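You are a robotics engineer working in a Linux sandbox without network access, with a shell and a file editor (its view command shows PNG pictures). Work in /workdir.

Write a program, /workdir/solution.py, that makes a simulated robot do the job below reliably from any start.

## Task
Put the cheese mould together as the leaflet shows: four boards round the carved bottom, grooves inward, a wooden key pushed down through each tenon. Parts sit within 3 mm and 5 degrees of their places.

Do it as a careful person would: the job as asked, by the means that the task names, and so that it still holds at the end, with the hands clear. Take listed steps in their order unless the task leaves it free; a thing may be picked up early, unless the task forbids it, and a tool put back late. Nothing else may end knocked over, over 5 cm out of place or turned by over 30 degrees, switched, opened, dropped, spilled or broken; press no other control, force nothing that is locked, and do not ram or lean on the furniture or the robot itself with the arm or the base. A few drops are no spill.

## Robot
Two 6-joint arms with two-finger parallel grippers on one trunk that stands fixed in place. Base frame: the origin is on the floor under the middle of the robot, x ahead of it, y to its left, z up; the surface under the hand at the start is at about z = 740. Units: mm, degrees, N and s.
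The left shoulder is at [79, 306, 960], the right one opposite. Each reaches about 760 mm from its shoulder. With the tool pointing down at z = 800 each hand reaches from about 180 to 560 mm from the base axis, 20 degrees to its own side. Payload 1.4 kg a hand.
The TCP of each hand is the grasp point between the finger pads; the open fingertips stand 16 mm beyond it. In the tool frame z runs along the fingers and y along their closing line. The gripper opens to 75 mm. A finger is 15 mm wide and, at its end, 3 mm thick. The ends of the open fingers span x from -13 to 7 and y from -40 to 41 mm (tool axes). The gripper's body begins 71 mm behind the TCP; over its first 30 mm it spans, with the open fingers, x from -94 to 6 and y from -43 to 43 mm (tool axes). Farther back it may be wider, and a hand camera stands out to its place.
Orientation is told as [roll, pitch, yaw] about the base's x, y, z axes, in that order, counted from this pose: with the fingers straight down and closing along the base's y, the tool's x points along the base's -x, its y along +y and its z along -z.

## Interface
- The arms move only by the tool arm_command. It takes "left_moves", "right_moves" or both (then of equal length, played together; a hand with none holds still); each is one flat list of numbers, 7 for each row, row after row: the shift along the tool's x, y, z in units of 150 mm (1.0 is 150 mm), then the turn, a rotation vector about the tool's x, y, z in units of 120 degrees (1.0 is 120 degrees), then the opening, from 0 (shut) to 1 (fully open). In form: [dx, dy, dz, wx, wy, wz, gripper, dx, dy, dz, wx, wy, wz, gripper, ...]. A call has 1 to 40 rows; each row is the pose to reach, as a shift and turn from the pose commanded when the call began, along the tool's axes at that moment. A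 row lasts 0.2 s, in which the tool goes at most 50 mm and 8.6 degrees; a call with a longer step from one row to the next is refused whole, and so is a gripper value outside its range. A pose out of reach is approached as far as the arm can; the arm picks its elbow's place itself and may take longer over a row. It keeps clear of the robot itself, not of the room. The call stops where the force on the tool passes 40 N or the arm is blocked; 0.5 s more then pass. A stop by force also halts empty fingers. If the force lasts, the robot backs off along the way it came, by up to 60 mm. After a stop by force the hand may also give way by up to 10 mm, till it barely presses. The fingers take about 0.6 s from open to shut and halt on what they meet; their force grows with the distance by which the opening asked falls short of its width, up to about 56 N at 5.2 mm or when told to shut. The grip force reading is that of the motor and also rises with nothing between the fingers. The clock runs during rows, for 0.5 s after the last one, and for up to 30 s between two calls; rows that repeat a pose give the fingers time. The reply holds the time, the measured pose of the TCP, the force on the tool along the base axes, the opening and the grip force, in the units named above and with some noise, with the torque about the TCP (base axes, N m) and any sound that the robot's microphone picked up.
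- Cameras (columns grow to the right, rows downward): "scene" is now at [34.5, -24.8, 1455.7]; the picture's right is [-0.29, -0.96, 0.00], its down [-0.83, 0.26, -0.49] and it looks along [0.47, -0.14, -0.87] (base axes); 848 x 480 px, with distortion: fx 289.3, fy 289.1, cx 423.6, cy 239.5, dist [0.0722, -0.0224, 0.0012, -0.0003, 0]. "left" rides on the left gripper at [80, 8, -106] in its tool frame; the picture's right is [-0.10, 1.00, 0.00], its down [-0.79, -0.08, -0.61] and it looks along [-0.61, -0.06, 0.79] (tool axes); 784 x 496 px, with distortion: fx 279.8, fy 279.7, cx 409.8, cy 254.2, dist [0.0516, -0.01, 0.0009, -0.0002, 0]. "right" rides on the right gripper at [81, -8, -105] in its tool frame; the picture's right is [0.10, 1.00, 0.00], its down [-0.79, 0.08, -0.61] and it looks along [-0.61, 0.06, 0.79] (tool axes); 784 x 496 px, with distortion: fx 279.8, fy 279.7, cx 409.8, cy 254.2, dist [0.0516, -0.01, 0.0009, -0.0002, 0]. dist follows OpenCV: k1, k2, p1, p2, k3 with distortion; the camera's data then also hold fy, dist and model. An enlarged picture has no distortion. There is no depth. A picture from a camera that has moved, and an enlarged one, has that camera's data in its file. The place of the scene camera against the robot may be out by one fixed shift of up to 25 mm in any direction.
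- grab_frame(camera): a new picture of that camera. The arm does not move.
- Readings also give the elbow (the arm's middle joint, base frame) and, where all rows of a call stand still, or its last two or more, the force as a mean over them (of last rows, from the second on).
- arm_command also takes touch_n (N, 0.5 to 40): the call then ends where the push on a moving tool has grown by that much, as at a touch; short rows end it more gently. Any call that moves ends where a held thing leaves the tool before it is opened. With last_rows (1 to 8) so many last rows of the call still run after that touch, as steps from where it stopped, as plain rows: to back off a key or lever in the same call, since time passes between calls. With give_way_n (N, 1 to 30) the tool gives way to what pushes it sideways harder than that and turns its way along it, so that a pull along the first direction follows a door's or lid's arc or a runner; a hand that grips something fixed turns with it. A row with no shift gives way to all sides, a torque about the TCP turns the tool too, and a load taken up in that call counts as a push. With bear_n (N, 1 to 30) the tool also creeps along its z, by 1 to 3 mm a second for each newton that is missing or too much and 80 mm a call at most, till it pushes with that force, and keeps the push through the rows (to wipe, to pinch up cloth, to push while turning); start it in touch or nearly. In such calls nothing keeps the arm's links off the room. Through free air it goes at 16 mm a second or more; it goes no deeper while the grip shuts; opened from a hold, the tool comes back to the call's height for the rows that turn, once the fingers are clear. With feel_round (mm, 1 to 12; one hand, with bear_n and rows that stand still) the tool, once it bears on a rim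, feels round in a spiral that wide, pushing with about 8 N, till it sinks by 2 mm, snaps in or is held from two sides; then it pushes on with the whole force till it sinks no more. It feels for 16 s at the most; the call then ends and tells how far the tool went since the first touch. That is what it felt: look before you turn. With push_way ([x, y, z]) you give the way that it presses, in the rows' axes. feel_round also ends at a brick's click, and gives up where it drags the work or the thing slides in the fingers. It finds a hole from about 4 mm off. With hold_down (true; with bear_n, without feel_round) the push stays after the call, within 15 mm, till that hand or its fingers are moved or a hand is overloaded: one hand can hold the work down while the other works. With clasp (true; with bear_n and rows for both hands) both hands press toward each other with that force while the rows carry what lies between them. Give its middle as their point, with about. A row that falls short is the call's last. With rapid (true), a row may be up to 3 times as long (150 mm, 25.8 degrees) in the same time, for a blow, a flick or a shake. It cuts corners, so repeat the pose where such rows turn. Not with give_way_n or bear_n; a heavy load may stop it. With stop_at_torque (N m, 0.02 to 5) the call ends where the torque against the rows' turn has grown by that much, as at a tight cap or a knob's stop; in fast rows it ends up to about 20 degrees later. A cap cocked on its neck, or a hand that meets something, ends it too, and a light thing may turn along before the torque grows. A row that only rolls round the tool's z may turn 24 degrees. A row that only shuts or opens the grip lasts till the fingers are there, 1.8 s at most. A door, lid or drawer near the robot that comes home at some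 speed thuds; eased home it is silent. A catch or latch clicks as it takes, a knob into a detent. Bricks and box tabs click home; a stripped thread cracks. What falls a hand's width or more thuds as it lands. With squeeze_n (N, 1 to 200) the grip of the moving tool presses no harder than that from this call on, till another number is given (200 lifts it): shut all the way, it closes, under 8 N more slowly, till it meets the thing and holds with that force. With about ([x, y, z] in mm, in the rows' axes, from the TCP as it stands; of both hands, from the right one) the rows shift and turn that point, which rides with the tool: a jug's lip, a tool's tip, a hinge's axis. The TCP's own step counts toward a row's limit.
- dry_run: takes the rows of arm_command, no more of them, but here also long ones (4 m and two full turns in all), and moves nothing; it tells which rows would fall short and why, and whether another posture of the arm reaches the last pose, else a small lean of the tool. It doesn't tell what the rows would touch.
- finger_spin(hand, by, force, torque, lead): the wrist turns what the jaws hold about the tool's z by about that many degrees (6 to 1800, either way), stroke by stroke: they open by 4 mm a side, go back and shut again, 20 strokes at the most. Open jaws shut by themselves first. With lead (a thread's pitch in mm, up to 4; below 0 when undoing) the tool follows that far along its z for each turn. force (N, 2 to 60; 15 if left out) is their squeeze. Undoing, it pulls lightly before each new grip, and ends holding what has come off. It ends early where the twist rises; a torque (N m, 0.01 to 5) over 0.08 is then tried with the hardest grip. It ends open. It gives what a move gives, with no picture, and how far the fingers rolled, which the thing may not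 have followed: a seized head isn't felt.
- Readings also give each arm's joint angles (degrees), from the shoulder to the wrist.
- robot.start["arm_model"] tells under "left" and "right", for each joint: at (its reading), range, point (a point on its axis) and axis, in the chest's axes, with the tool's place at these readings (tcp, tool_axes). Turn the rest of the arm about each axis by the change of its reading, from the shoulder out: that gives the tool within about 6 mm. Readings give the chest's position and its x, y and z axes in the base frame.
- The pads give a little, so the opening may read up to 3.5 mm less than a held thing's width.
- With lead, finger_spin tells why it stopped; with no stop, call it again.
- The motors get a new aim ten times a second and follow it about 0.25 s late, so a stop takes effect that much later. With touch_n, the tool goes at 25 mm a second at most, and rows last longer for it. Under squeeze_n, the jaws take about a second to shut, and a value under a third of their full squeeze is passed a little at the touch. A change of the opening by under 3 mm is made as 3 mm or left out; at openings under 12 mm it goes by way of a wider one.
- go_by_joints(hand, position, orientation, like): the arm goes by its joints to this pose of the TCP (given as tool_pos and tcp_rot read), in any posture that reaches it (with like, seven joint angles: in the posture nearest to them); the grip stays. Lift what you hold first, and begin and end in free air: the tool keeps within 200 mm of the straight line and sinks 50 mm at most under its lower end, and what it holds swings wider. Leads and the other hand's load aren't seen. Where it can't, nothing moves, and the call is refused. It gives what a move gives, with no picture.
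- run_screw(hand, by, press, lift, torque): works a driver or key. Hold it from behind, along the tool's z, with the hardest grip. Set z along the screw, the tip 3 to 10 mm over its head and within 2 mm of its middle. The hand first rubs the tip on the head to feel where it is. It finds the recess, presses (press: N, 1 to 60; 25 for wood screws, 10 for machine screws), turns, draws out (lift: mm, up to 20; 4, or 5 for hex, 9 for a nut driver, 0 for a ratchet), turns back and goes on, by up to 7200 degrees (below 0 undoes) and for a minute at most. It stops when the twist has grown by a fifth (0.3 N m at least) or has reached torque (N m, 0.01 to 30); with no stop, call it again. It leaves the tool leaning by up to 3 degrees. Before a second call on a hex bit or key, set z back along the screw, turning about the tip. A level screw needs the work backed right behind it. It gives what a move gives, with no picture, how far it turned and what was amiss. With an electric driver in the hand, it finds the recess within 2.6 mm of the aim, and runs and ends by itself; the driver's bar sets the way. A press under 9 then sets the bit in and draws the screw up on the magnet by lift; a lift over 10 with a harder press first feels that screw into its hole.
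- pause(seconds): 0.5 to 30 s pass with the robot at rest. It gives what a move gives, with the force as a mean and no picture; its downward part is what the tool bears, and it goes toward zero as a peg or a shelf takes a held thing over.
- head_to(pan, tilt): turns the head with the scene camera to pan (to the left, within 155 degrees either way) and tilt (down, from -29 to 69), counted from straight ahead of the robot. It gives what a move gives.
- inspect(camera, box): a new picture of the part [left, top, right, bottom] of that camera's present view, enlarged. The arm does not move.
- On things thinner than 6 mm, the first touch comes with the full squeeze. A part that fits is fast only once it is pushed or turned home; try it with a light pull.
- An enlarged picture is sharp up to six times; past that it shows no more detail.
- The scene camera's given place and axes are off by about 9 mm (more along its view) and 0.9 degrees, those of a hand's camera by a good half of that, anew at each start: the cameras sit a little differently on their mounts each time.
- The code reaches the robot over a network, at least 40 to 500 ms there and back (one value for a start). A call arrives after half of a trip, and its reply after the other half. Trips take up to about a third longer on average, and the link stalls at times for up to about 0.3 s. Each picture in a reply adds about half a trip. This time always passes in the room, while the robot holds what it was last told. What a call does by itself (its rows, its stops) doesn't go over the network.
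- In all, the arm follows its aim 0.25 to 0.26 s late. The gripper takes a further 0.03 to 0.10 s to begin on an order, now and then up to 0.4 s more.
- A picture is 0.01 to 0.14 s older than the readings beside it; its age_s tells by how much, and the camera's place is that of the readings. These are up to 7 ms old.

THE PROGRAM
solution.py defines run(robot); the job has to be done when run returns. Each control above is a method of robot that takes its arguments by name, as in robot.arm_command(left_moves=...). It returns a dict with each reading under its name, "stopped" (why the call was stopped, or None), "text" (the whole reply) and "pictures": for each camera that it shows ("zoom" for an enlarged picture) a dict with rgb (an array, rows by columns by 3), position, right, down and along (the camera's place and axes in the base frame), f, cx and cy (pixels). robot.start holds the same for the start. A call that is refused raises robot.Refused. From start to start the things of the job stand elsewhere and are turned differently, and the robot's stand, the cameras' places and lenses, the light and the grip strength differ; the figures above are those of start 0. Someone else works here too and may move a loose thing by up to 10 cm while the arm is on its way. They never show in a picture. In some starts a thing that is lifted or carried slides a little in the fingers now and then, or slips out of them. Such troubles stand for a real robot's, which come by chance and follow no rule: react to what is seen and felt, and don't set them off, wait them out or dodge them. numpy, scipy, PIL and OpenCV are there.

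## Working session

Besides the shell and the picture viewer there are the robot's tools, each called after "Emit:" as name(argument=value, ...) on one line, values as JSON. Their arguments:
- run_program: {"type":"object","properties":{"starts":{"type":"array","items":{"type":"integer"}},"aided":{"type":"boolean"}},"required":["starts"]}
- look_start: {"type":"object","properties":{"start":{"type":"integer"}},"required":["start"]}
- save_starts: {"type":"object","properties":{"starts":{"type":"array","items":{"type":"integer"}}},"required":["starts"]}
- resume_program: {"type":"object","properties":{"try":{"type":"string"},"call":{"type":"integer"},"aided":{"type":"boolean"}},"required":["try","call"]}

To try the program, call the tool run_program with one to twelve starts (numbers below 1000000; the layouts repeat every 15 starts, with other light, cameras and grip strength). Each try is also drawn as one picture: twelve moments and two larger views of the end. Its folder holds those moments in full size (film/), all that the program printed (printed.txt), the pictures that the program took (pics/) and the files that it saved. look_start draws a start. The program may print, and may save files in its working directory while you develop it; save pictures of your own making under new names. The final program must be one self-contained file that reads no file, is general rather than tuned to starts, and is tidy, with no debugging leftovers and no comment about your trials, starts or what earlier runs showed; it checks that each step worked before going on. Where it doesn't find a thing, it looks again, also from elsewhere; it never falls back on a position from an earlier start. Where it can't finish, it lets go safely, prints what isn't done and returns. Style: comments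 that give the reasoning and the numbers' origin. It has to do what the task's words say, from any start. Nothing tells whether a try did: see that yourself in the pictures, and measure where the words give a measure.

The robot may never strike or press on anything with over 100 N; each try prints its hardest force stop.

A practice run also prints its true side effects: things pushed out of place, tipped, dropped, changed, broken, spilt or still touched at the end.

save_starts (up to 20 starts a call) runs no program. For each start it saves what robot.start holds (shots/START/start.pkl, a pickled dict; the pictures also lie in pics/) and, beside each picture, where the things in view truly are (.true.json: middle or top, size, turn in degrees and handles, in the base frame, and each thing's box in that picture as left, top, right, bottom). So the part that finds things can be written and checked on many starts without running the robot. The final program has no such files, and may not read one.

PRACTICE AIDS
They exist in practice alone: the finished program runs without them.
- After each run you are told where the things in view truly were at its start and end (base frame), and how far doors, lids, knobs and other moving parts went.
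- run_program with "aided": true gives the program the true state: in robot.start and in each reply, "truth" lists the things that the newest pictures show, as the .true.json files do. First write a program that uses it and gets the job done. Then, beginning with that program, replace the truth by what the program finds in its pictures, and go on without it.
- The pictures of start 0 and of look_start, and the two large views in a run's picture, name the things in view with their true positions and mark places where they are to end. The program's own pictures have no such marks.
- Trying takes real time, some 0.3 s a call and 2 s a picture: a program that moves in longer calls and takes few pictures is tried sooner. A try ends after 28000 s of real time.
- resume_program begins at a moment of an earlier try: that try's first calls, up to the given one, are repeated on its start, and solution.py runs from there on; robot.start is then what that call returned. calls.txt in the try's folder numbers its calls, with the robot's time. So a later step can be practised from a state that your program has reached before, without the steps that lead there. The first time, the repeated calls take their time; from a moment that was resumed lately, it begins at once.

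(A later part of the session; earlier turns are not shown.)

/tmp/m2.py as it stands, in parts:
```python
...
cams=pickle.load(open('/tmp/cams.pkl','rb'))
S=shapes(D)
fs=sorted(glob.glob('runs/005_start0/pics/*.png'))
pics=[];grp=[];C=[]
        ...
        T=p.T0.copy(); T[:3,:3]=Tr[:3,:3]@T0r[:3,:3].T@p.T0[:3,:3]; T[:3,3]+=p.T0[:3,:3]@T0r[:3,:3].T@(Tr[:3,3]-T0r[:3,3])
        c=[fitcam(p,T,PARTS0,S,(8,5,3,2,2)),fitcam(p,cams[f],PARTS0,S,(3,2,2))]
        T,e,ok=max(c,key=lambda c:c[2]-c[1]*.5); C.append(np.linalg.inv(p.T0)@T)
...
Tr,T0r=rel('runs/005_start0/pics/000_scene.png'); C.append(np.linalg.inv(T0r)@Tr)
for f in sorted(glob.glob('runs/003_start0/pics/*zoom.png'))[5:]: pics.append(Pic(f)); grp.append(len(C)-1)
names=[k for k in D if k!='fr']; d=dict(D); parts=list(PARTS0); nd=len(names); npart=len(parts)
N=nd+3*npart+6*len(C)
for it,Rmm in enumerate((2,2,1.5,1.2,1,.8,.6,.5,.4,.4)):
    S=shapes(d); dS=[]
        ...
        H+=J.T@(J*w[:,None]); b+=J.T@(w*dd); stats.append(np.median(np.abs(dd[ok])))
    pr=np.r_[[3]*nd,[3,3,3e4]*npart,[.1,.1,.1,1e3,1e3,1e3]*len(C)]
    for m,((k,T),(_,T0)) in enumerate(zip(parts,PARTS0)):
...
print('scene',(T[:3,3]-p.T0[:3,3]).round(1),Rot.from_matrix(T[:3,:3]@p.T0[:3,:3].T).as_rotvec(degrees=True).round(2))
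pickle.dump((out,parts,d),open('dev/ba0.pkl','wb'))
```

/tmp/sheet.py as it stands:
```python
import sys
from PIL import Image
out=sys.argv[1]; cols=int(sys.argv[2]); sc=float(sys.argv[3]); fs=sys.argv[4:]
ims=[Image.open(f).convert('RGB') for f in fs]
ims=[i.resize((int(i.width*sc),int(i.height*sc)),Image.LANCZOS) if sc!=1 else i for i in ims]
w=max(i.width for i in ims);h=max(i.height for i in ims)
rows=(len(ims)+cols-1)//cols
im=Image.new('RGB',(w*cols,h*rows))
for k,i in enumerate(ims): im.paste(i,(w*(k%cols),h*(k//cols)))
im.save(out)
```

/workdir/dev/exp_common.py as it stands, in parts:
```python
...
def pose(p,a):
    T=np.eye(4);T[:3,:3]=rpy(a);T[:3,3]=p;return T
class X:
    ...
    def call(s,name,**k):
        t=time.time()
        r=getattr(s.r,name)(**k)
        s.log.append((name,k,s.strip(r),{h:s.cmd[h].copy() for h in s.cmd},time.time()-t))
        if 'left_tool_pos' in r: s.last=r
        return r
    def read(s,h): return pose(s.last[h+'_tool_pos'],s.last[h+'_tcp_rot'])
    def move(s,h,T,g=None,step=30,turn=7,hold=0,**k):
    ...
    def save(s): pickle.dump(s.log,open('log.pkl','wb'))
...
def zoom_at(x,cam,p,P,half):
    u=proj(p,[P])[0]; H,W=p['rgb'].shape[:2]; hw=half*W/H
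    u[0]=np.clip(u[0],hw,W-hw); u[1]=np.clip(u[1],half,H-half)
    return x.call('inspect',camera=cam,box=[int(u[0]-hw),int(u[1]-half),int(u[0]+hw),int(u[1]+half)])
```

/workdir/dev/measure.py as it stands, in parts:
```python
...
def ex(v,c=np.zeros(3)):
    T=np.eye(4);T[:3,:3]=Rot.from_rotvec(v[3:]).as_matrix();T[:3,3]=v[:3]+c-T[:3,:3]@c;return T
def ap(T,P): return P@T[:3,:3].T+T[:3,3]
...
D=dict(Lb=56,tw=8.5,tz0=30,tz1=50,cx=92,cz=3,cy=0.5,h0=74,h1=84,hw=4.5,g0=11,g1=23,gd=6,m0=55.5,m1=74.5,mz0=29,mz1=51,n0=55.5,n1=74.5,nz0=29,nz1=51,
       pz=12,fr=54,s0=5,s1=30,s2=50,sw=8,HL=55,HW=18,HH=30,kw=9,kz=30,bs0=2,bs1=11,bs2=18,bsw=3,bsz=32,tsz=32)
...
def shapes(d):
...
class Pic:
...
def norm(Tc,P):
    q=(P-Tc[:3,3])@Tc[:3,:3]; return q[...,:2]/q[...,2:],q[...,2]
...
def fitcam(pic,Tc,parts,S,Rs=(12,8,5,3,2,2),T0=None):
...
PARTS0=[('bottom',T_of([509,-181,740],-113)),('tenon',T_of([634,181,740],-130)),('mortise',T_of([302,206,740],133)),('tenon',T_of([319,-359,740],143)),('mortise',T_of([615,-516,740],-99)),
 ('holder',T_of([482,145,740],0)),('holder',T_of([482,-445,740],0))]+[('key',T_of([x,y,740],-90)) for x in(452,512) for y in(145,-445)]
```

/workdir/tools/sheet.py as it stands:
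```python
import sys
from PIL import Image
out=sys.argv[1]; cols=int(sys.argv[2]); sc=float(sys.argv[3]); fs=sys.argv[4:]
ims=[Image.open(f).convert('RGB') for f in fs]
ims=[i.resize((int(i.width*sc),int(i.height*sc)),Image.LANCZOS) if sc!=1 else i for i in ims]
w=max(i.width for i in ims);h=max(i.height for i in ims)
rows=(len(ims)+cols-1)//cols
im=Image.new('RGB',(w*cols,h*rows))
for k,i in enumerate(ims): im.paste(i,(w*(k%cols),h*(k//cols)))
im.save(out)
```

View /tmp/a.png

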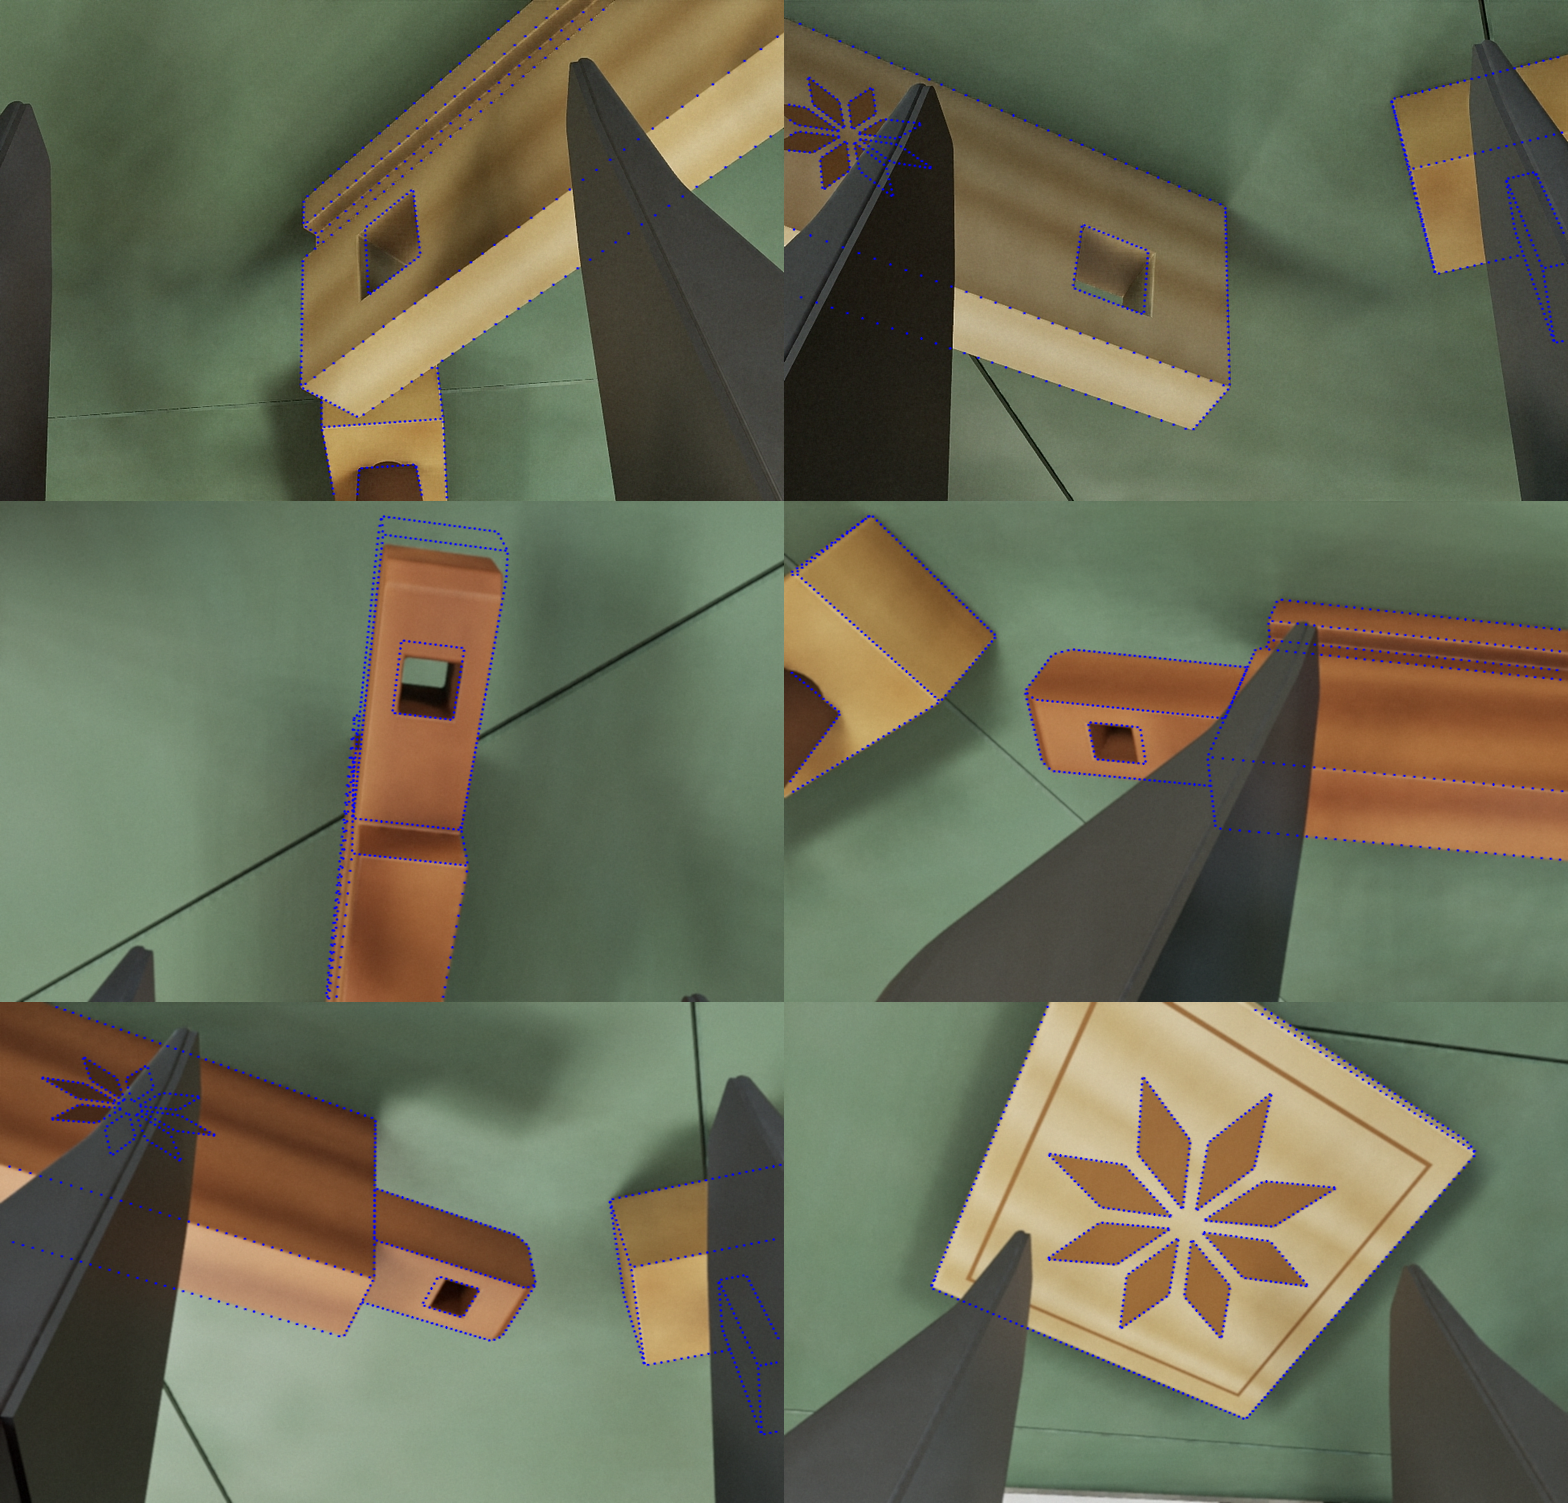

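```bash
cd /workdir; python3 - <<'E'
s=open('/tmp/m2.py').read()
s=s.replace("S=shapes(D)\n","prev,pparts,pd=pickle.load(open('dev/ba0.pkl','rb')); D.update(pd); D.update(m0=57,m1=77,n0=57,n1=77,h0=75.5,h1=84.5,gd=4.5); S=shapes(D)\n",1)
s=s.replace("c=[fitcam(p,T,PARTS0,S,(8,5,3,2,2)),fitcam(p,cams[f],PARTS0,S,(3,2,2))]","""c=[fitcam(p,prev[f],pparts,S,(3,2,2))]
        if '048' in f or '013' in f:
            Tr=prev['runs/005_start0/pics/'+('017_left.png' if 'left' in f else '043_right.png')]; T0r=Pic('runs/005_start0/pics/'+('017_left.png' if 'left' in f else '043_right.png')).T0
            T=p.T0.copy(); T[:3,:3]=Tr[:3,:3]@T0r[:3,:3].T@p.T0[:3,:3]; T[:3,3]+=Tr[:3,3]-T0r[:3,3]; c=[fitcam(p,T,pparts,S,(6,4,3,2,2))]""")
s=s.replace("parts=list(PARTS0)","parts=list(pparts)").replace("[3,3,3e4]*npart","[3,3,3e4]*5,[1e6,1e6,1e9]*2,[3,3,3e4]*4").replace("(2,2,1.5,1.2,1,.8,.6,.5,.4,.4)","(1.5,1.2,1,.8,.6,.5,.4,.4,.4,.4)").replace("dev/ba0.pkl','wb'","dev/ba1.pkl','wb'")
open('/tmp/m3.py','w').write(s)
E
python3 /tmp/m3.py | tail -36; python3 - <<'E'
from PIL import Image
cr=[('018',(270,150,470,330)),('027',(250,190,450,370)),('049',(350,30,550,230)),('053',(220,110,420,290)),('062',(370,170,570,350)),('010',(280,190,440,334))]
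im=Image.new('RGB',(1500,900))
for k,(n,b) in enumerate(cr): im.paste(Image.open(f'/tmp/o_5_{n}_zoom.png').crop(b).resize((500,450),Image.BICUBIC),(500*(k%3),450*(k//3)))
im.save('/tmp/a.png')
E
```

```text
8 0.34
9 0.34
{'Lb': 57.95, 'tw': 8.96, 'tz0': 31.2, 'tz1': 50.85, 'cx': 94.79, 'cz': 2.67, 'cy': 0.07, 'h0': 76.84, 'h1': 85.39, 'hw': 4.63, 'g0': 10.58, 'g1': 23.02, 'gd': 4.44, 'm0': 57.42, 'm1': 76.77, 'mz0': 30.93, 'mz1': 52.12, 'n0': 57.25, 'n1': 76.97, 'nz0': 29.87, 'nz1': 51.74, 'pz': 12.51, 'fr': 54.0, 's0': 5.33, 's1': 25.8, 's2': 46.57, 'sw': 7.88, 'HL': 54.97, 'HW': 18.02, 'HH': 29.4, 'kw': 8.64, 'kz': 30.27, 'bs0': 2.04, 'bs1': 10.62, 'bs2': 19.43, 'bsw': 3.27, 'bsz': 31.46, 'tsz': 31.33}
bottom [ 508.56 -180.69] -113.08
tenon [634.38 181.38] -129.75
mortise [301.73 206.48] 133.19
tenon [ 318.87 -358.66] 143.43
mortise [ 615.39 -516.06] -99.08
holder [482. 145.] 0.0
holder [ 482. -445.] -0.0
key [452.05 145.23] -89.99
key [ 451.86 -444.91] -89.8
key [512.05 145.26] -89.83
key [ 511.53 -444.66] -89.71
/002_left.png [ -8.2   7.1 -10.1] [ 0.77 -2.43 -0.5 ] 0.19
/005_left.png [ 0.1  5.1 -5.3] [ 0.72 -1.74 -0.48] 0.32
/009_left.png [ 0.9  4.5 -4.3] [ 0.81 -1.57 -0.75] 0.23
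/013_left.png [-7.9  3.  -2.8] [ 0.74 -1.67 -0.56] 0.57
/017_left.png [-4.1  4.9 -8.8] [ 0.74 -1.93 -0.47] 0.32
/021_left.png [ 3.9 -2.8 -0.9] [ 0.83 -1.51 -0.81] 0.25
/026_left.png [ 5.8 -0.7 -1.3] [ 0.82 -1.21 -0.65] 0.29
/031_left.png [-3.7  6.2 -7.7] [ 0.42 -1.55 -0.59] 0.38
/034_left.png [ 4.8 -2.1 -2.5] [ 0.87 -1.3  -0.77] 0.29
/038_left.png [-4.1  6.1 -5.5] [ 1.21 -1.1  -0.8 ] 0.15
041_right.png [ 5.  -9.3  2.5] [ 0.86 -1.33  1.43] 0.25
043_right.png [ -1.5 -12.5   3.9] [ 1.04 -1.42  1.54] 0.33
048_right.png [ -2.  -12.6   3.5] [ 1.14 -1.49  1.39] 0.35
051_right.png [9.6 1.3 3.3] [ 0.73 -1.08  1.59] 0.4
057_right.png [-13.8  -5.4   8. ] [ 0.94 -1.73  1.28] 0.34
061_right.png [-14.2  -4.6   8.3] [ 0.96 -1.81  1.54] 0.28
065_right.png [ 5.7 -9.8  3.7] [ 1.11 -0.92  1.34] 0.31
067_right.png [ 5.9 -9.8  2.9] [ 1.34 -0.74  1.54] 0.31
071_right.png [  3.1 -10.4   5.9] [ 0.59 -0.62  1.76] 0.36
074_right.png [ 5.8 -8.6  3.4] [ 1.24 -0.61  1.59] 0.28
077_right.png [ 5.4 -9.3  2.7] [ 1.19 -0.99  1.57] 0.33
scene [ 25.3  17.7 -20.5] [ 1.18 -0.7   0.05]
```

View /tmp/a.png

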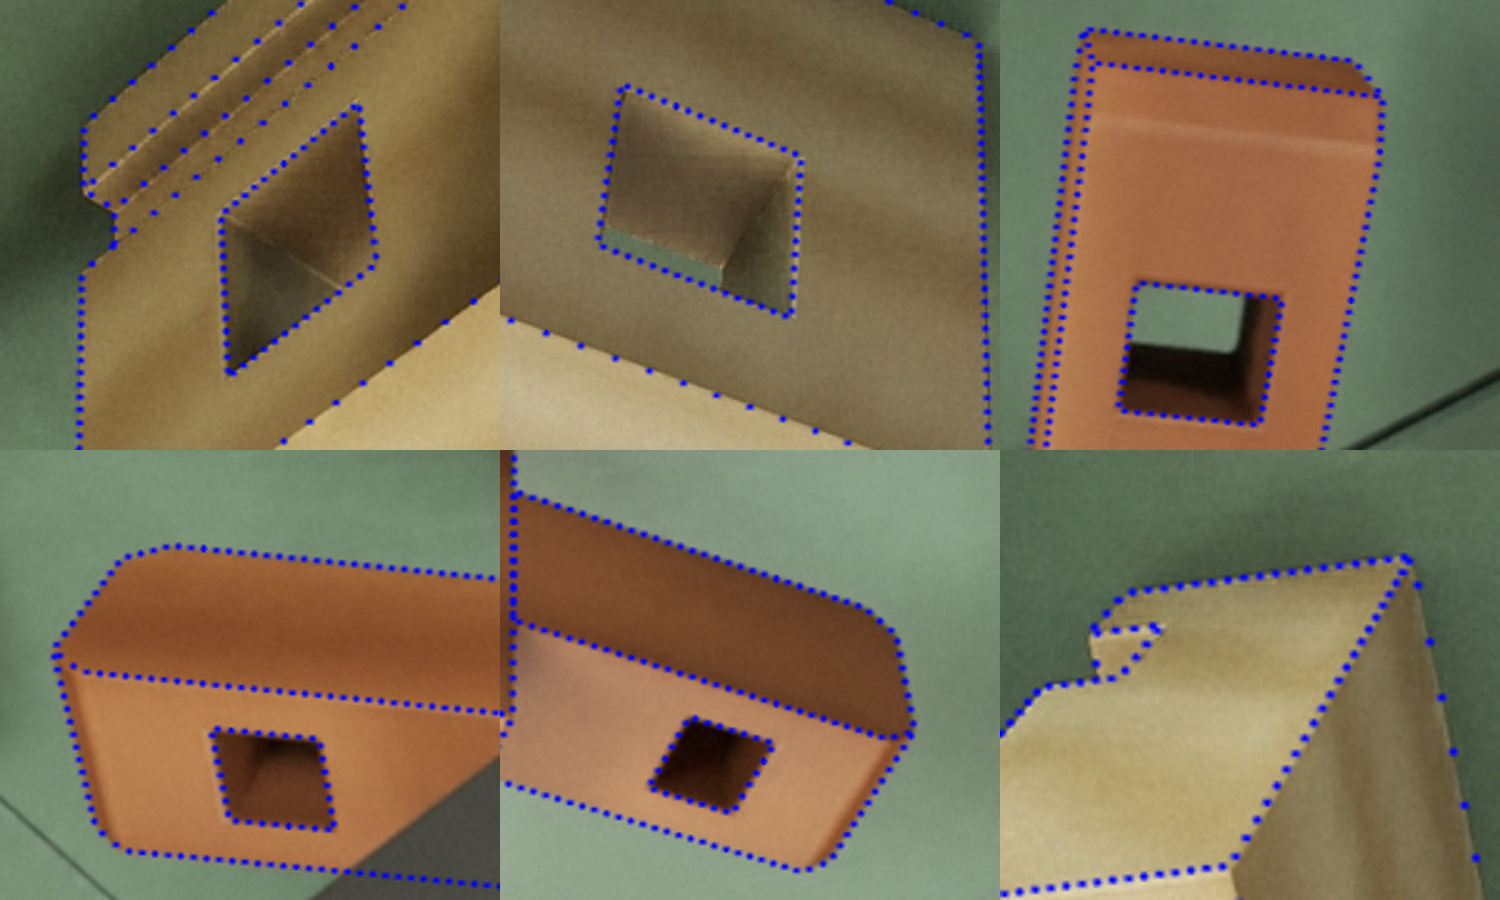

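```bash
cd /workdir; cat > /tmp/m4.py <<'E'
import sys; sys.path.insert(0,'/workdir/dev')
from measure import *
from exp_common import pose
from scipy.optimize import least_squares
out,parts,d=pickle.load(open('dev/ba1.pkl','rb'))
log=pickle.load(open('runs/005_start0/log.pkl','rb'))
am=log[0][2]['arm_model']
J=[0,1,3,4,5,6]
def fk(h,q):
    m=am[h]; T=np.eye(4); ax=[]
    for j in J:
        a=np.array(m['axis'][j]); a/=np.linalg.norm(a); p=np.array(m['point'][j])+[0,0,960]
        ax.append((ap(T,p),T[:3,:3]@a))
        T=T@ex(np.r_[0,0,0,a*np.radians(q[j]-m['at'][j])],p)
    E=np.eye(4); E[:3,:3]=np.array(m['tool_axes']).T; E[:3,3]=np.array(m['tcp'])+[0,0,960]
    return T@E,ax
for h in('left','right'):
    rs=[log[i-1][2] for i,l in enumerate(log) if l[0]=='grab_frame' and l[1]['camera']==h]
    fs=[f for f in out if f.endswith(h+'.png')]
    data=[]
    for r,f in zip(rs,fs):
        T,ax=fk(h,r[h+'_joint angles']); E=pose(r[h+'_tool_pos'],r[h+'_tcp_rot']); p=Pic(f)
        M=np.linalg.inv(E)@p.T0
        print(h,r[h+'_joint angles'],(T[:3,3]-E[:3,3]).round(1),M[:3,3].round(1))
        data.append((p.T0,out[f],ax))
    def res(x,sag):
        o=[]
        for T0,T,ax in data:
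            D_=np.eye(4)
            for k,(p,a) in enumerate(ax):
                tau=np.cross(ax[5][0]-p,[0,0,-1])@a/300
                D_=D_@ex(np.r_[0,0,0,a*np.radians(x[k]+sag*x[12+k]*tau)],p)
            P=D_@T0@ex(np.r_[x[6:9],np.radians(x[9:12])])
            c=T[:3,3]+T[:3,2]*200
            o+=list(ap(P@np.linalg.inv(T),c)-c)+list(Rot.from_matrix(P[:3,:3]@T[:3,:3].T).as_rotvec(degrees=True)*3)
        return np.r_[o,x[:6]/2*.5,x[6:9]/5*.5,x[9:12]/.5*.5,x[12:]/1*.5]
    for sag in(0,1):
        s=least_squares(res,np.zeros(18),args=(sag,),loss='soft_l1'); print(s.x.round(2)); r=s.fun[:-18].reshape(-1,6)/[1,1,1,3,3,3]; print(r.std(0).round(2))
    print(r.round(2))
E
python3 /tmp/m4.py
```

```text
left [-0.3, 5.4, 0.0, 117.1, 57.4, 90.0, -0.4] [ 0.  -0.1  0.1] [  80.1    7.9 -106. ]
left [18.6, 16.6, 0.0, 116.3, 47.5, 90.0, -27.9] [ 0.  -0.1  0.2] [  79.8    7.5 -106.1]
left [13.6, 7.5, 0.0, 128.0, 45.0, 90.1, -33.2] [-0.1  0.4 -0. ] [  80.3    7.5 -106.1]
left [26.4, 3.2, 0.0, 132.7, 44.2, 90.0, 69.4] [-0.1  0.1 -0. ] [  80.     8.4 -106.3]
left [33.0, 11.9, 0.0, 122.6, 45.5, 89.9, 33.5] [-0.3  0.4 -0. ] [  80.2    7.8 -106.3]
left [15.3, 8.6, 0.0, 126.7, 44.8, 90.1, -94.5] [0.  0.1 0. ] [  79.5    7.1 -105.9]
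left [17.3, 22.5, 0.0, 108.2, 49.0, 90.0, -83.0] [-0.1 -0.2 -0.3] [  79.7    6.7 -106. ]
left [20.0, 44.3, 0.0, 72.6, 62.7, 89.9, 19.7] [0.2 0.2 0.1] [  80.3    8.  -106.2]
left [19.1, 43.2, 0.0, 75.3, 61.7, 90.0, -70.8] [ 0.2 -0.5  0.4] [  79.7    6.7 -105.9]
left [-19.3, 9.7, 0.0, 112.8, 57.5, 90.2, -19.6] [-0.  -0.1  0.3] [  80.4    7.9 -106.4]
[ 0.58 -0.32  1.61 -2.33  1.28 -0.13  5.02 -2.35 -1.8  -0.27 -0.   -0.08
  0.    0.    0.    0.    0.    0.  ]
[0.89 0.85 1.68 0.24 0.35 0.13]
[ 0.57 -1.47  1.17 -1.74  1.25 -0.15  5.16 -3.9   0.97 -0.21  0.01 -0.09
 -0.    0.6   0.39 -0.05  0.01  0.  ]
[0.66 0.69 1.64 0.26 0.33 0.13]
[[ 1.53 -0.68  0.4   0.42  1.02 -0.12]
 [ 0.32 -0.34  0.47 -0.11  0.14 -0.16]
 [ 0.47  0.83 -0.22 -0.09 -0.05  0.1 ]
 [-0.1   0.55 -5.15 -0.12 -0.26 -0.08]
 [-0.72  0.58  0.89 -0.43  0.02 -0.17]
 [ 0.46  1.06  0.11 -0.13  0.09  0.17]
 [-0.98 -0.52  0.08 -0.15 -0.12  0.02]
 [-0.15 -0.9  -0.07  0.39  0.1  -0.04]
 [ 0.13  0.91  0.33 -0.18  0.12  0.12]
 [ 0.32 -0.17 -0.89  0.28  0.2   0.17]]
right [-19.3, 8.9, 0.0, 113.3, 57.8, 90.0, -19.6] [ 0.1 -0.3  0.1] [  81.    -7.8 -104.9]
right [-20.0, 26.5, 0.0, 102.1, 51.7, 90.0, 16.5] [-0.  -0.1 -0.2] [  81.3   -7.5 -104.6]
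right [-12.5, 6.4, 0.0, 129.2, 44.9, 89.9, 24.1] [-0.2  0.2 -0.4] [  81.6   -7.6 -104.7]
right [-14.5, 4.8, 0.0, 130.8, 44.7, 90.0, -67.4] [-0.1 -0.3  0.2] [  80.8   -7.3 -105. ]
right [-8.6, 11.5, 0.0, 123.2, 45.5, 89.8, 101.5] [ 0.4 -0.1  0.2] [  81.2   -8.3 -104.9]
right [-12.4, 19.6, 0.0, 112.1, 48.0, 89.8, 97.8] [ 0.2 -0.1  0.1] [  81.    -8.1 -104.8]
right [-4.5, 30.1, 0.0, 96.4, 53.3, 90.1, -4.3] [ 0.4 -0.   0.4] [  81.    -7.6 -104.8]
right [17.4, 33.2, 0.0, 91.4, 55.0, 89.8, 17.2] [ 0.6 -0.   0.2] [  81.1   -7.4 -104.6]
right [27.3, 20.9, 0.0, 125.3, 11.7, 101.0, 25.1] [ 0.6 -0.3  0.3] [  81.1   -7.4 -105.2]
right [22.5, 31.6, 0.0, 94.0, 54.2, 90.2, 22.6] [-0.3 -0.3  0.1] [  81.4   -7.4 -104.7]
right [14.6, 51.7, 0.0, 59.5, 68.5, 90.2, 14.7] [ 0.   0.4 -0.3] [  81.    -7.4 -104.9]
[-0.27 -0.59  1.21 -1.6  -0.98 -1.79 -6.51  8.9  -1.55  0.01  0.17  0.18
  0.    0.    0.    0.    0.    0.  ]
[0.51 0.65 0.77 0.19 0.14 0.1 ]
[-0.25 -1.63  1.46 -1.32 -0.95 -1.77 -6.55  8.17  0.03  0.05  0.2   0.21
  0.    0.64 -0.35  0.33 -0.22  0.  ]
[0.21 0.64 0.56 0.19 0.17 0.1 ]
[[ 0.26  0.57 -0.53 -0.1  -0.    0.06]
 [-0.06  0.07  0.03 -0.24  0.04 -0.06]
 [ 0.26  0.79 -0.01 -0.22 -0.02  0.09]
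 [ 0.1  -0.54 -0.77 -0.04 -0.08 -0.11]
 [ 0.3   0.79 -0.11 -0.21  0.13  0.19]
 [-0.03 -0.21 -0.22 -0.31  0.25 -0.06]
 [ 0.11  0.52 -0.35  0.01 -0.06  0.15]
 [-0.08 -0.29  0.61  0.1   0.18 -0.04]
 [-0.21  0.3   1.33  0.17  0.18  0.04]
 [ 0.06 -1.3   0.52  0.26  0.15 -0.1 ]
 [ 0.57 -0.68 -0.09  0.17  0.53 -0.07]]
```

```bash
cd /workdir; cat dev/exp_common.py > solution.py; cat >> solution.py <<'E'
def ex(v,c=np.zeros(3)):
    T=np.eye(4);T[:3,:3]=Rot.from_rotvec(v[3:]).as_matrix();T[:3,3]=v[:3]+c-T[:3,:3]@c;return T
def run(robot):
    x=X(robot); am=robot.start['arm_model']
    off={'left':[0.58,-0.32,1.61,-2.33,1.28,-0.13]}
    def true(h):
        m=am[h]; q=x.last[h+'_joint angles']; T=np.eye(4)
        for k,j in enumerate([0,1,3,4,5,6]):
            a=np.array(m['axis'][j]); a/=np.linalg.norm(a); p=np.array(m['point'][j])+[0,0,960]
            T=T@ex(np.r_[0,0,0,a*np.radians(q[j]-m['at'][j]+off[h][k])],p)
        E=np.eye(4); E[:3,:3]=np.array(m['tool_axes']).T; E[:3,3]=np.array(m['tcp'])+[0,0,960]
        return T@E
    def go(h,T,g=None,**k):
        for i in range(2): x.move(h,T@np.linalg.inv(true(h))@x.cmd[h],g,**k)
    x.move('left',pose([330,330,900],[0,0,0])); x.move('right',pose([350,-100,900],[0,0,0]))
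    for h in('left','right'):
        for g in(1,.66,.33,.12,0):
            x.move(h,x.cmd[h],g,hold=4); x.call('grab_frame',camera=h); x.call('inspect',camera=h,box=[290,190,530,342])
        x.move(h,x.cmd[h],1,hold=4)
    # the right gripper from the scene camera and the left camera
    x.call('head_to',pan=0,tilt=60); s=x.call('grab_frame',camera='scene')['pictures']['scene']
    x.move('left',pose([330,160,860],[-30,0,-90]))
    for a in([0,0,0],[0,0,90],[0,0,-60]):
        x.move('right',pose([330,-100,860],a),hold=1)
        zoom_at(x,'scene',s,[330,-100,920],55); x.call('grab_frame',camera='left')
    x.move('right',pose([350,-250,900],[0,0,0]))
    x.move('left',pose([400,200,880],[0,0,0]))
    go('left',pose([452,145,830],[0,0,0]),.6); go('left',pose([452,145,802],[0,0,0]),.6,step=10)
    x.call('grab_frame',camera='left')
    x.move('left',x.cmd['left'],0,hold=4); print(x.last['left_gripper_force'])
    x.call('inspect',camera='left',box=[290,130,530,282])
    T=x.cmd['left'].copy(); T[2,3]+=45; x.move('left',T,step=5)
    x.call('grab_frame',camera='left');x.call('inspect',camera='left',box=[320,160,500,274])
    x.move('left',pose([400,50,880],[0,0,0]))
    x.move('right',pose([400,-50,830],[30,0,90]))
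    for a in(0,-45,-90):
        x.move('left',pose([400,50,880],[0,0,a]))
        p=x.call('grab_frame',camera='right')['pictures']['right']; zoom_at(x,'right',p,[400,50,850],70)
        zoom_at(x,'scene',s,[400,50,850],40)
    x.save()
E
sed -i 's/pose(\[330,160,860\],\[-30,0,-90\])/pose([330,120,860],[0,-30,-90])/; s/pose(\[400,-50,830\],\[30,0,90\])/pose([400,-40,830],[0,-30,90])/' solution.py
```

```text
(no output)
```

Emit:
run_program(starts=[0], aided=true)

```text
start 0: the program ran to its end; ended at 91 s after 72 calls; force stops 0; side effects: mould key0 is still touched; picture: runs/006_start0/film.png
truly, at the start (base frame, mm): carved mould bottom middle [509.0, -181.0, 751.0], turned -113.0 degrees; tenon board middle [634.0, 181.0, 772.0], turned -130.0 degrees; mortise board middle [302.0, 206.0, 772.0], turned 133.0 degrees; tenon board middle [319.0, -359.0, 772.0], turned 143.0 degrees; mortise board middle [615.0, -516.0, 772.0], turned -99.0 degrees; wooden key middle [452.0, 145.0, 773.0], turned -90.0 degrees; wooden key middle [512.0, 145.0, 773.0], turned -90.0 degrees; wooden key middle [452.0, -445.0, 773.0], turned -90.0 degrees; wooden key middle [512.0, -445.0, 773.0], turned -90.0 degrees
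truly, at the end (base frame, mm): carved mould bottom middle [509.0, -181.0, 751.0], turned -113.0 degrees; tenon board middle [634.0, 181.0, 772.0], turned -130.0 degrees; mortise board middle [302.0, 206.0, 772.0], turned 133.0 degrees; tenon board middle [319.0, -359.0, 772.0], turned 143.0 degrees; wooden key middle [414.0, 68.0, 845.0], turned -114.0 degrees; wooden key middle [512.0, 145.0, 773.0], turned -90.0 degrees; wooden key middle [452.0, -445.0, 773.0], turned -90.0 degrees; leaflet middle [758.0, -198.0, 873.0], turned -88.0 degrees
1] [ 0.3 -0.3  0.2] F [-0.3, -0.4, 1.9] w 50.2 None t 27.7 real 1.6 []
right cmd [ 350. -100.  900.] lag [0.4 0.2 0. ] [0.1 0.1 0.1] F [1.4, 0.5, -0.3] w 25.1 None t 30.7 real 1.6 []
right cmd [ 350. -100.  900.] lag [ 0.3  0.3 -0.1] [0.1 0.1 0.2] F [-0.4, -0.7, -0.1] w 9.9 None t 33.7 real 1.7 []
right cmd [ 350. -100.  900.] lag [ 0.3  0.3 -0.1] [0.1 0.1 0.2] F [0.3, -0.1, 0.6] w 0.0 None t 36.9 real 2.0 []
right cmd [ 350. -100.  900.] lag [ 0.3  0.3 -0.1] [0.1 0.1 0.2] F [0.0, 0.1, 0.1] w 74.9 None t 40.0 real 1.9 []
left cmd [330. 120. 860.] lag [-1.3  0.9  0.4] [0.1 0.  0.3] F [-0.3, 0.6, 0.5] w 74.9 None t 45.6 real 3.1 []
right cmd [ 330. -100.  860.] lag [ 0.5 -1.4 -2.2] [-0.2  0.5  0.3] F [2.7, 1.7, 0.2] w 74.9 None t 47.0 real 1.2 []
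right cmd [ 330. -100.  860.] lag [ 0.4 -0.2 -1.4] [ 0.   0.4 -0.2] F [3.2, 5.1, -1.2] w 74.9 None t 51.7 real 3.0 []
right cmd [ 330. -100.  860.] lag [ 0.1  0.1 -1.8] [0.  0.1 0.4] F [5.1, 3.2, -0.8] w 74.9 None t 58.1 real 4.2 []
right cmd [ 350. -250.  900.] lag [-0.2  0.4 -3.1] [-0.1  0.2  0.1] F [1.0, 0.9, -2.8] w 74.9 None t 61.7 real 2.2 []
left cmd [400. 200. 880.] lag [-0.7 -1.2  0.7] [-0.2 -0.2 -0.6] F [4.0, -2.5, -0.2] w 74.9 None t 65.4 real 2.9 []
left cmd [451.7 146.5 835.2] lag [-0.5  1.2  0.8] [ 0.2 -0.3 -0.1] F [-9.8, 3.5, 0.7] w 44.9 None t 67.0 real 1.8 []
left cmd [451.1 145.2 834.3] lag [0.5 0.7 1.1] [-0.1 -0.4  0.3] F [-0.2, 1.1, 0.2] w 44.9 None t 68.1 real 0.9 []
left cmd [449.8 145.1 806. ] lag [-0.2  0.2  2.7] [ 0.  -0.1  0.3] F [-7.1, 2.9, 0.5] w 44.9 None t 69.7 real 1.3 []
left cmd [450.8 145.5 804.5] lag [ 0.6 -0.1  2.7] [ 0.  -0.2  0.3] F [4.3, -1.6, 1.0] w 44.9 None t 70.7 real 0.9 []
left cmd [450.8 145.5 804.5] lag [0.4 0.2 1.5] [ 0.1 -0.2  0.1] F [-0.3, 0.0, 0.6] w 22.4 None t 73.2 real 2.5 []
55.6
left cmd [450.8 145.5 849.5] lag [-1.1  0.8 -5.4] [ 0.3  0.5 -0. ] F [-0.2, -0.2, -1.9] w 22.4 None t 76.3 real 3.7 []
left cmd [400.  50. 880.] lag [-0.5  0.  -2.6] [-0.1  0.1 -0.1] F [8.2, -3.8, 0.7] w 22.4 None t 78.9 real 2.8 []
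right cmd [400. -40. 830.] lag [-0.3 -2.6  0.7] [-0.4  0.3 -0.8] F [-6.7, -3.2, -0.7] w 74.9 None t 82.5 real 5.2 []
left cmd [400.  50. 880.] lag [-0.8  0.1 -2.7] [-0.1  0.3 -0.1] F [1.3, -0.3, -0.6] w 22.4 None t 83.6 real 1.7 []
left cmd [400.  50. 880.] lag [10.  16.4 -1.7] [ 2.1 -1.3 21.6] F [-1.0, 5.3, -1.3] w 22.4 None t 86.9 real 2.3 []
left cmd [400.  50. 880.] lag [10.  16.3 -1.7] [ 1.5 -2.2 66.6] F [-0.2, 5.8, -2.5] w 22.4 None t 89.4 real 1.5 []
```

```bash
cd /workdir; D=$(ls -d runs/* | tail -1); ls $D/pics/*.png | xargs -n1 basename | tr '\n' ' '; python3 tools/sheet.py /tmp/a.png 4 0.55 $(ls $D/pics/*.png | tail -19)
```

```text
000_left.png 000_right.png 000_scene.png 005_left.png 006_zoom.png 008_left.png 010_zoom.png 012_left.png 013_zoom.png 016_left.png 017_zoom.png 019_left.png 020_zoom.png 024_right.png 025_zoom.png 027_right.png 029_zoom.png 031_right.png 032_zoom.png 035_right.png 036_zoom.png 038_right.png 039_zoom.png 043_scene.png 047_zoom.png 048_left.png 050_zoom.png 052_left.png 055_zoom.png 056_left.png 065_left.png 067_zoom.png 070_left.png 071_zoom.png 076_right.png 077_zoom.png 078_zoom.png 080_right.png 081_zoom.png 083_zoom.png 085_right.png 086_zoom.png 087_zoom.png 
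```

View /tmp/a.png

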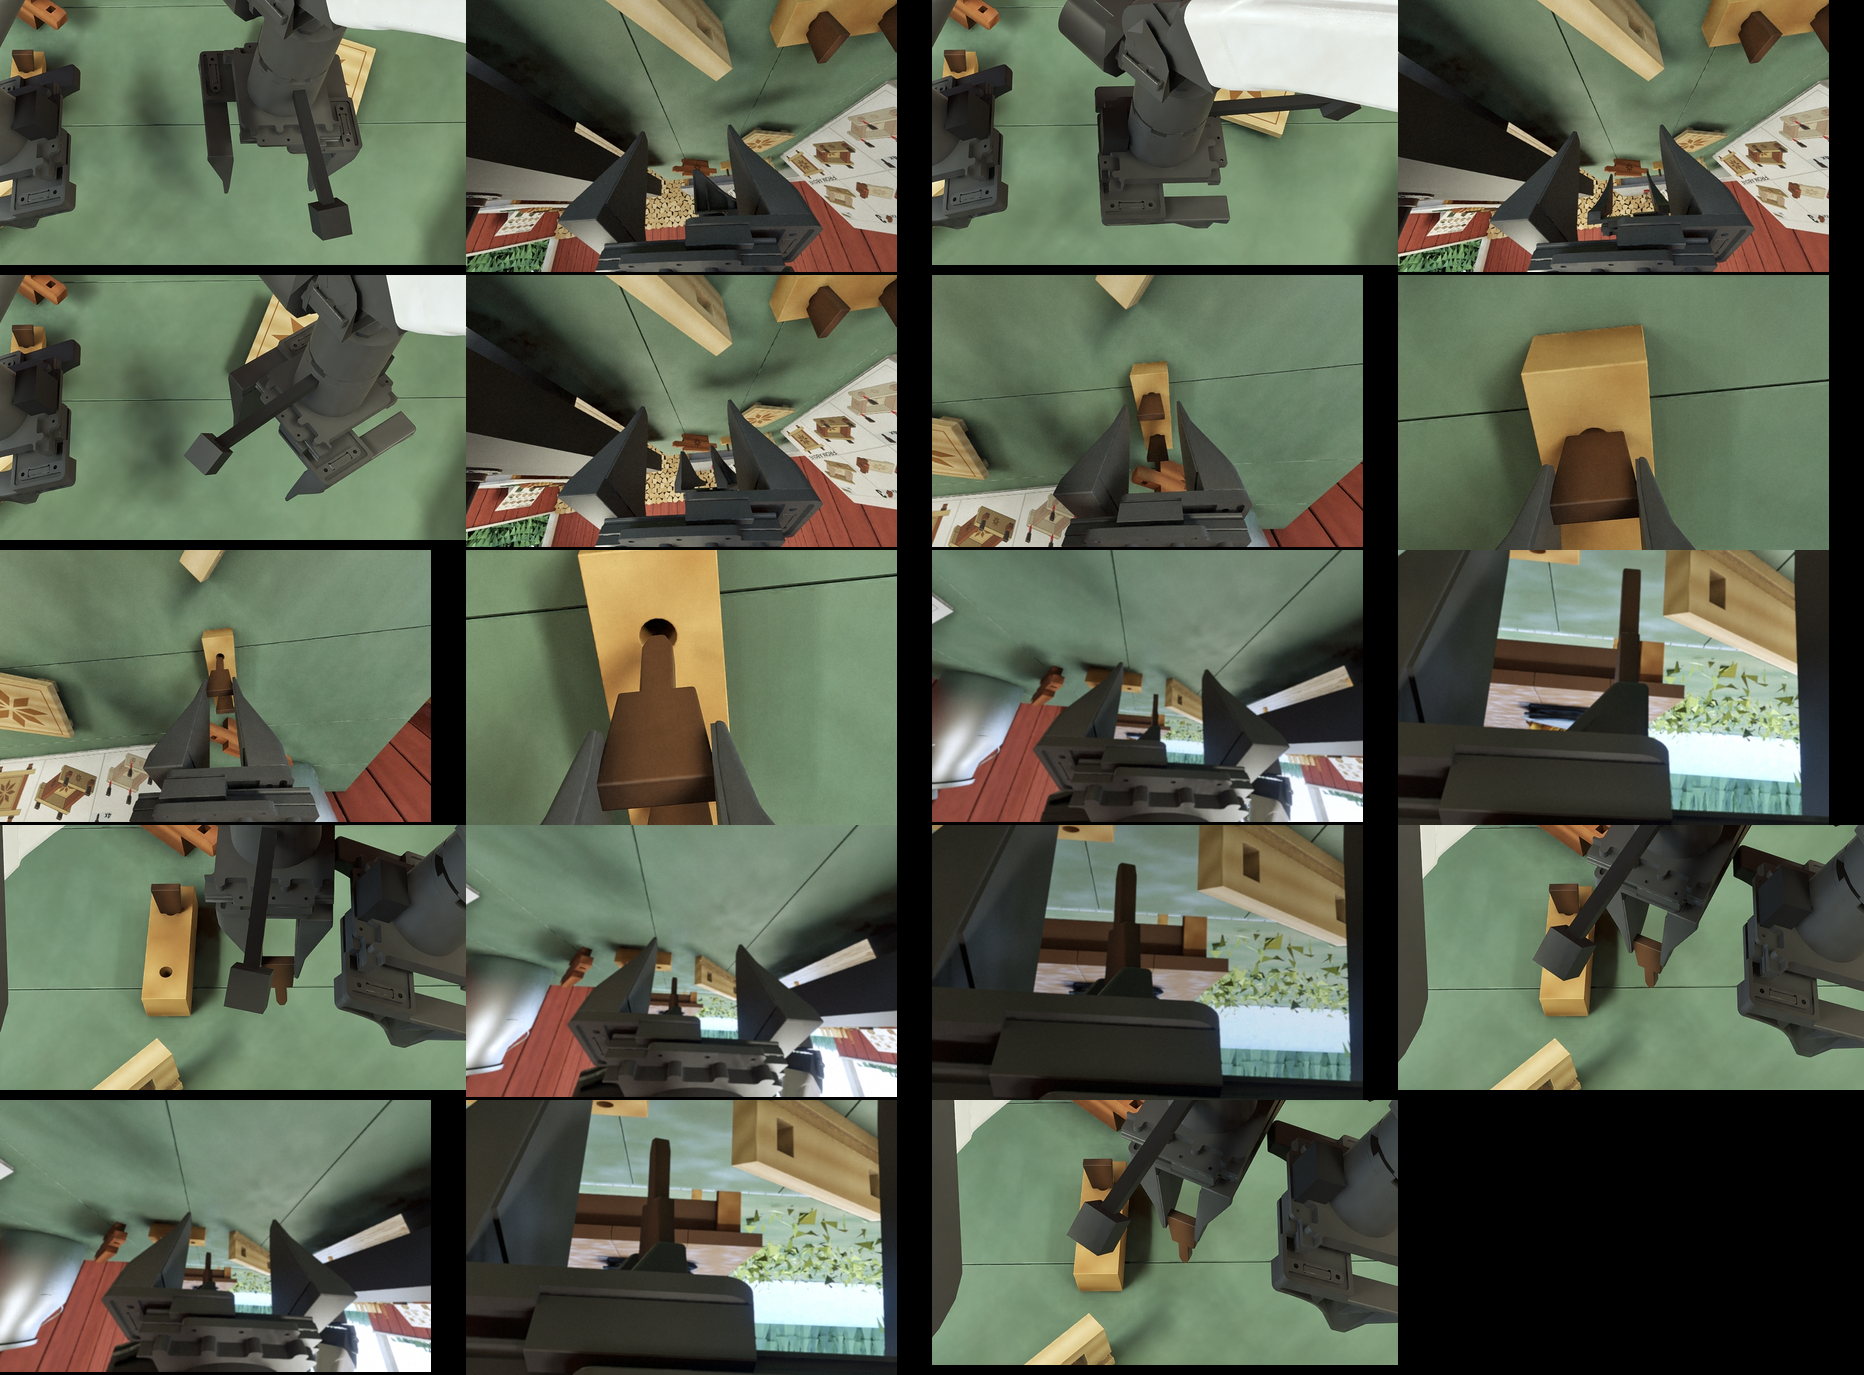

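```bash
cd /workdir; P=runs/006_start0/pics; python3 tools/sheet.py /tmp/a.png 2 1 $P/{071_zoom,077_zoom,005_left,013_zoom,016_left,047_zoom}.png; for n in 071_zoom 013_zoom 005_left; do cat $P/$n.json; echo; done; grep -n "fall\|short\|clear" runs/006_start0/printed.txt | head; python3 -c "
import pickle
l=pickle.load(open('runs/006_start0/log.pkl','rb'))
print([k for k in l[-4][2]]); print(l[-4][2]['text'][-600:])"
```

```text
{"position": [373.4, 155.3, 952.5], "right": [0.091, 0.9958, -0.0141], "down": [0.8085, -0.0656, 0.5849], "along": [0.5815, -0.0646, -0.811], "f": 1225.7, "cx": 391.0, "cy": 412.6, "age_s": 0.036}
{"position": [249.0, 339.4, 1007.0], "right": [0.101, 0.9949, 0.0015], "down": [0.7839, -0.0806, 0.6156], "along": [0.6125, -0.061, -0.7881], "f": 922.4, "cx": 391.1, "cy": 212.3, "age_s": 0.021}
{"position": [249.6, 339.7, 1007.8], "right": [0.0997, 0.995, 0.001], "down": [0.7842, -0.0792, 0.6154], "along": [0.6124, -0.0605, -0.7882], "f": 279.8, "cx": 409.8, "cy": 254.2, "fy": 279.7, "dist": [0.0516, -0.01, 0.0009, -0.0002, 0], "model": "radial", "age_s": 0.02}
['stopped', 'text', 't', 'left_tool_pos', 'left_tcp_rot', 'left_force', 'left_moment', 'left_width', 'left_gripper_force', 'left_joint angles', 'left_elbow', 'left hand out of reach, approached as far as the arm can', 'right_tool_pos', 'right_tcp_rot', 'right_force', 'right_moment', 'right_width', 'right_gripper_force', 'right_joint angles', 'right_elbow', "left joints allow a turn about the tool's z of", 'chest position', 'chest axes', 'head pan, tilt', 'truth', 'pictures']
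d out of reach, approached as far as the arm can: row 1 (row 1: the arm would meet the other arm; short by 0.0 mm and 6.0 degrees)
right_tool_pos: [392.6, -46.8, 830.0]
right_tcp_rot: [2.2, -28.5, 88.3]
right_force: [-2.8, -2.7, 2.0]
right_moment: [0.37, -0.41, -0.09]
right_width: 74.6
right_gripper_force: 0.1
right_joint angles: [32.2, 31.2, 0.0, 100.4, 33.5, 65.4, -53.4]
right_elbow: [193.0, -217.1, 1186.1]
left joints allow a turn about the tool's z of: [0.0, -110.0]
chest position: [0.1, 0.1, 960.0]
chest axes: [[1.0, 0.0, 0.0], [0.0, 1.0, 0.0], [0.0, 0.0, 1.0]]
head pan, tilt: [0.1, 59.9]
```

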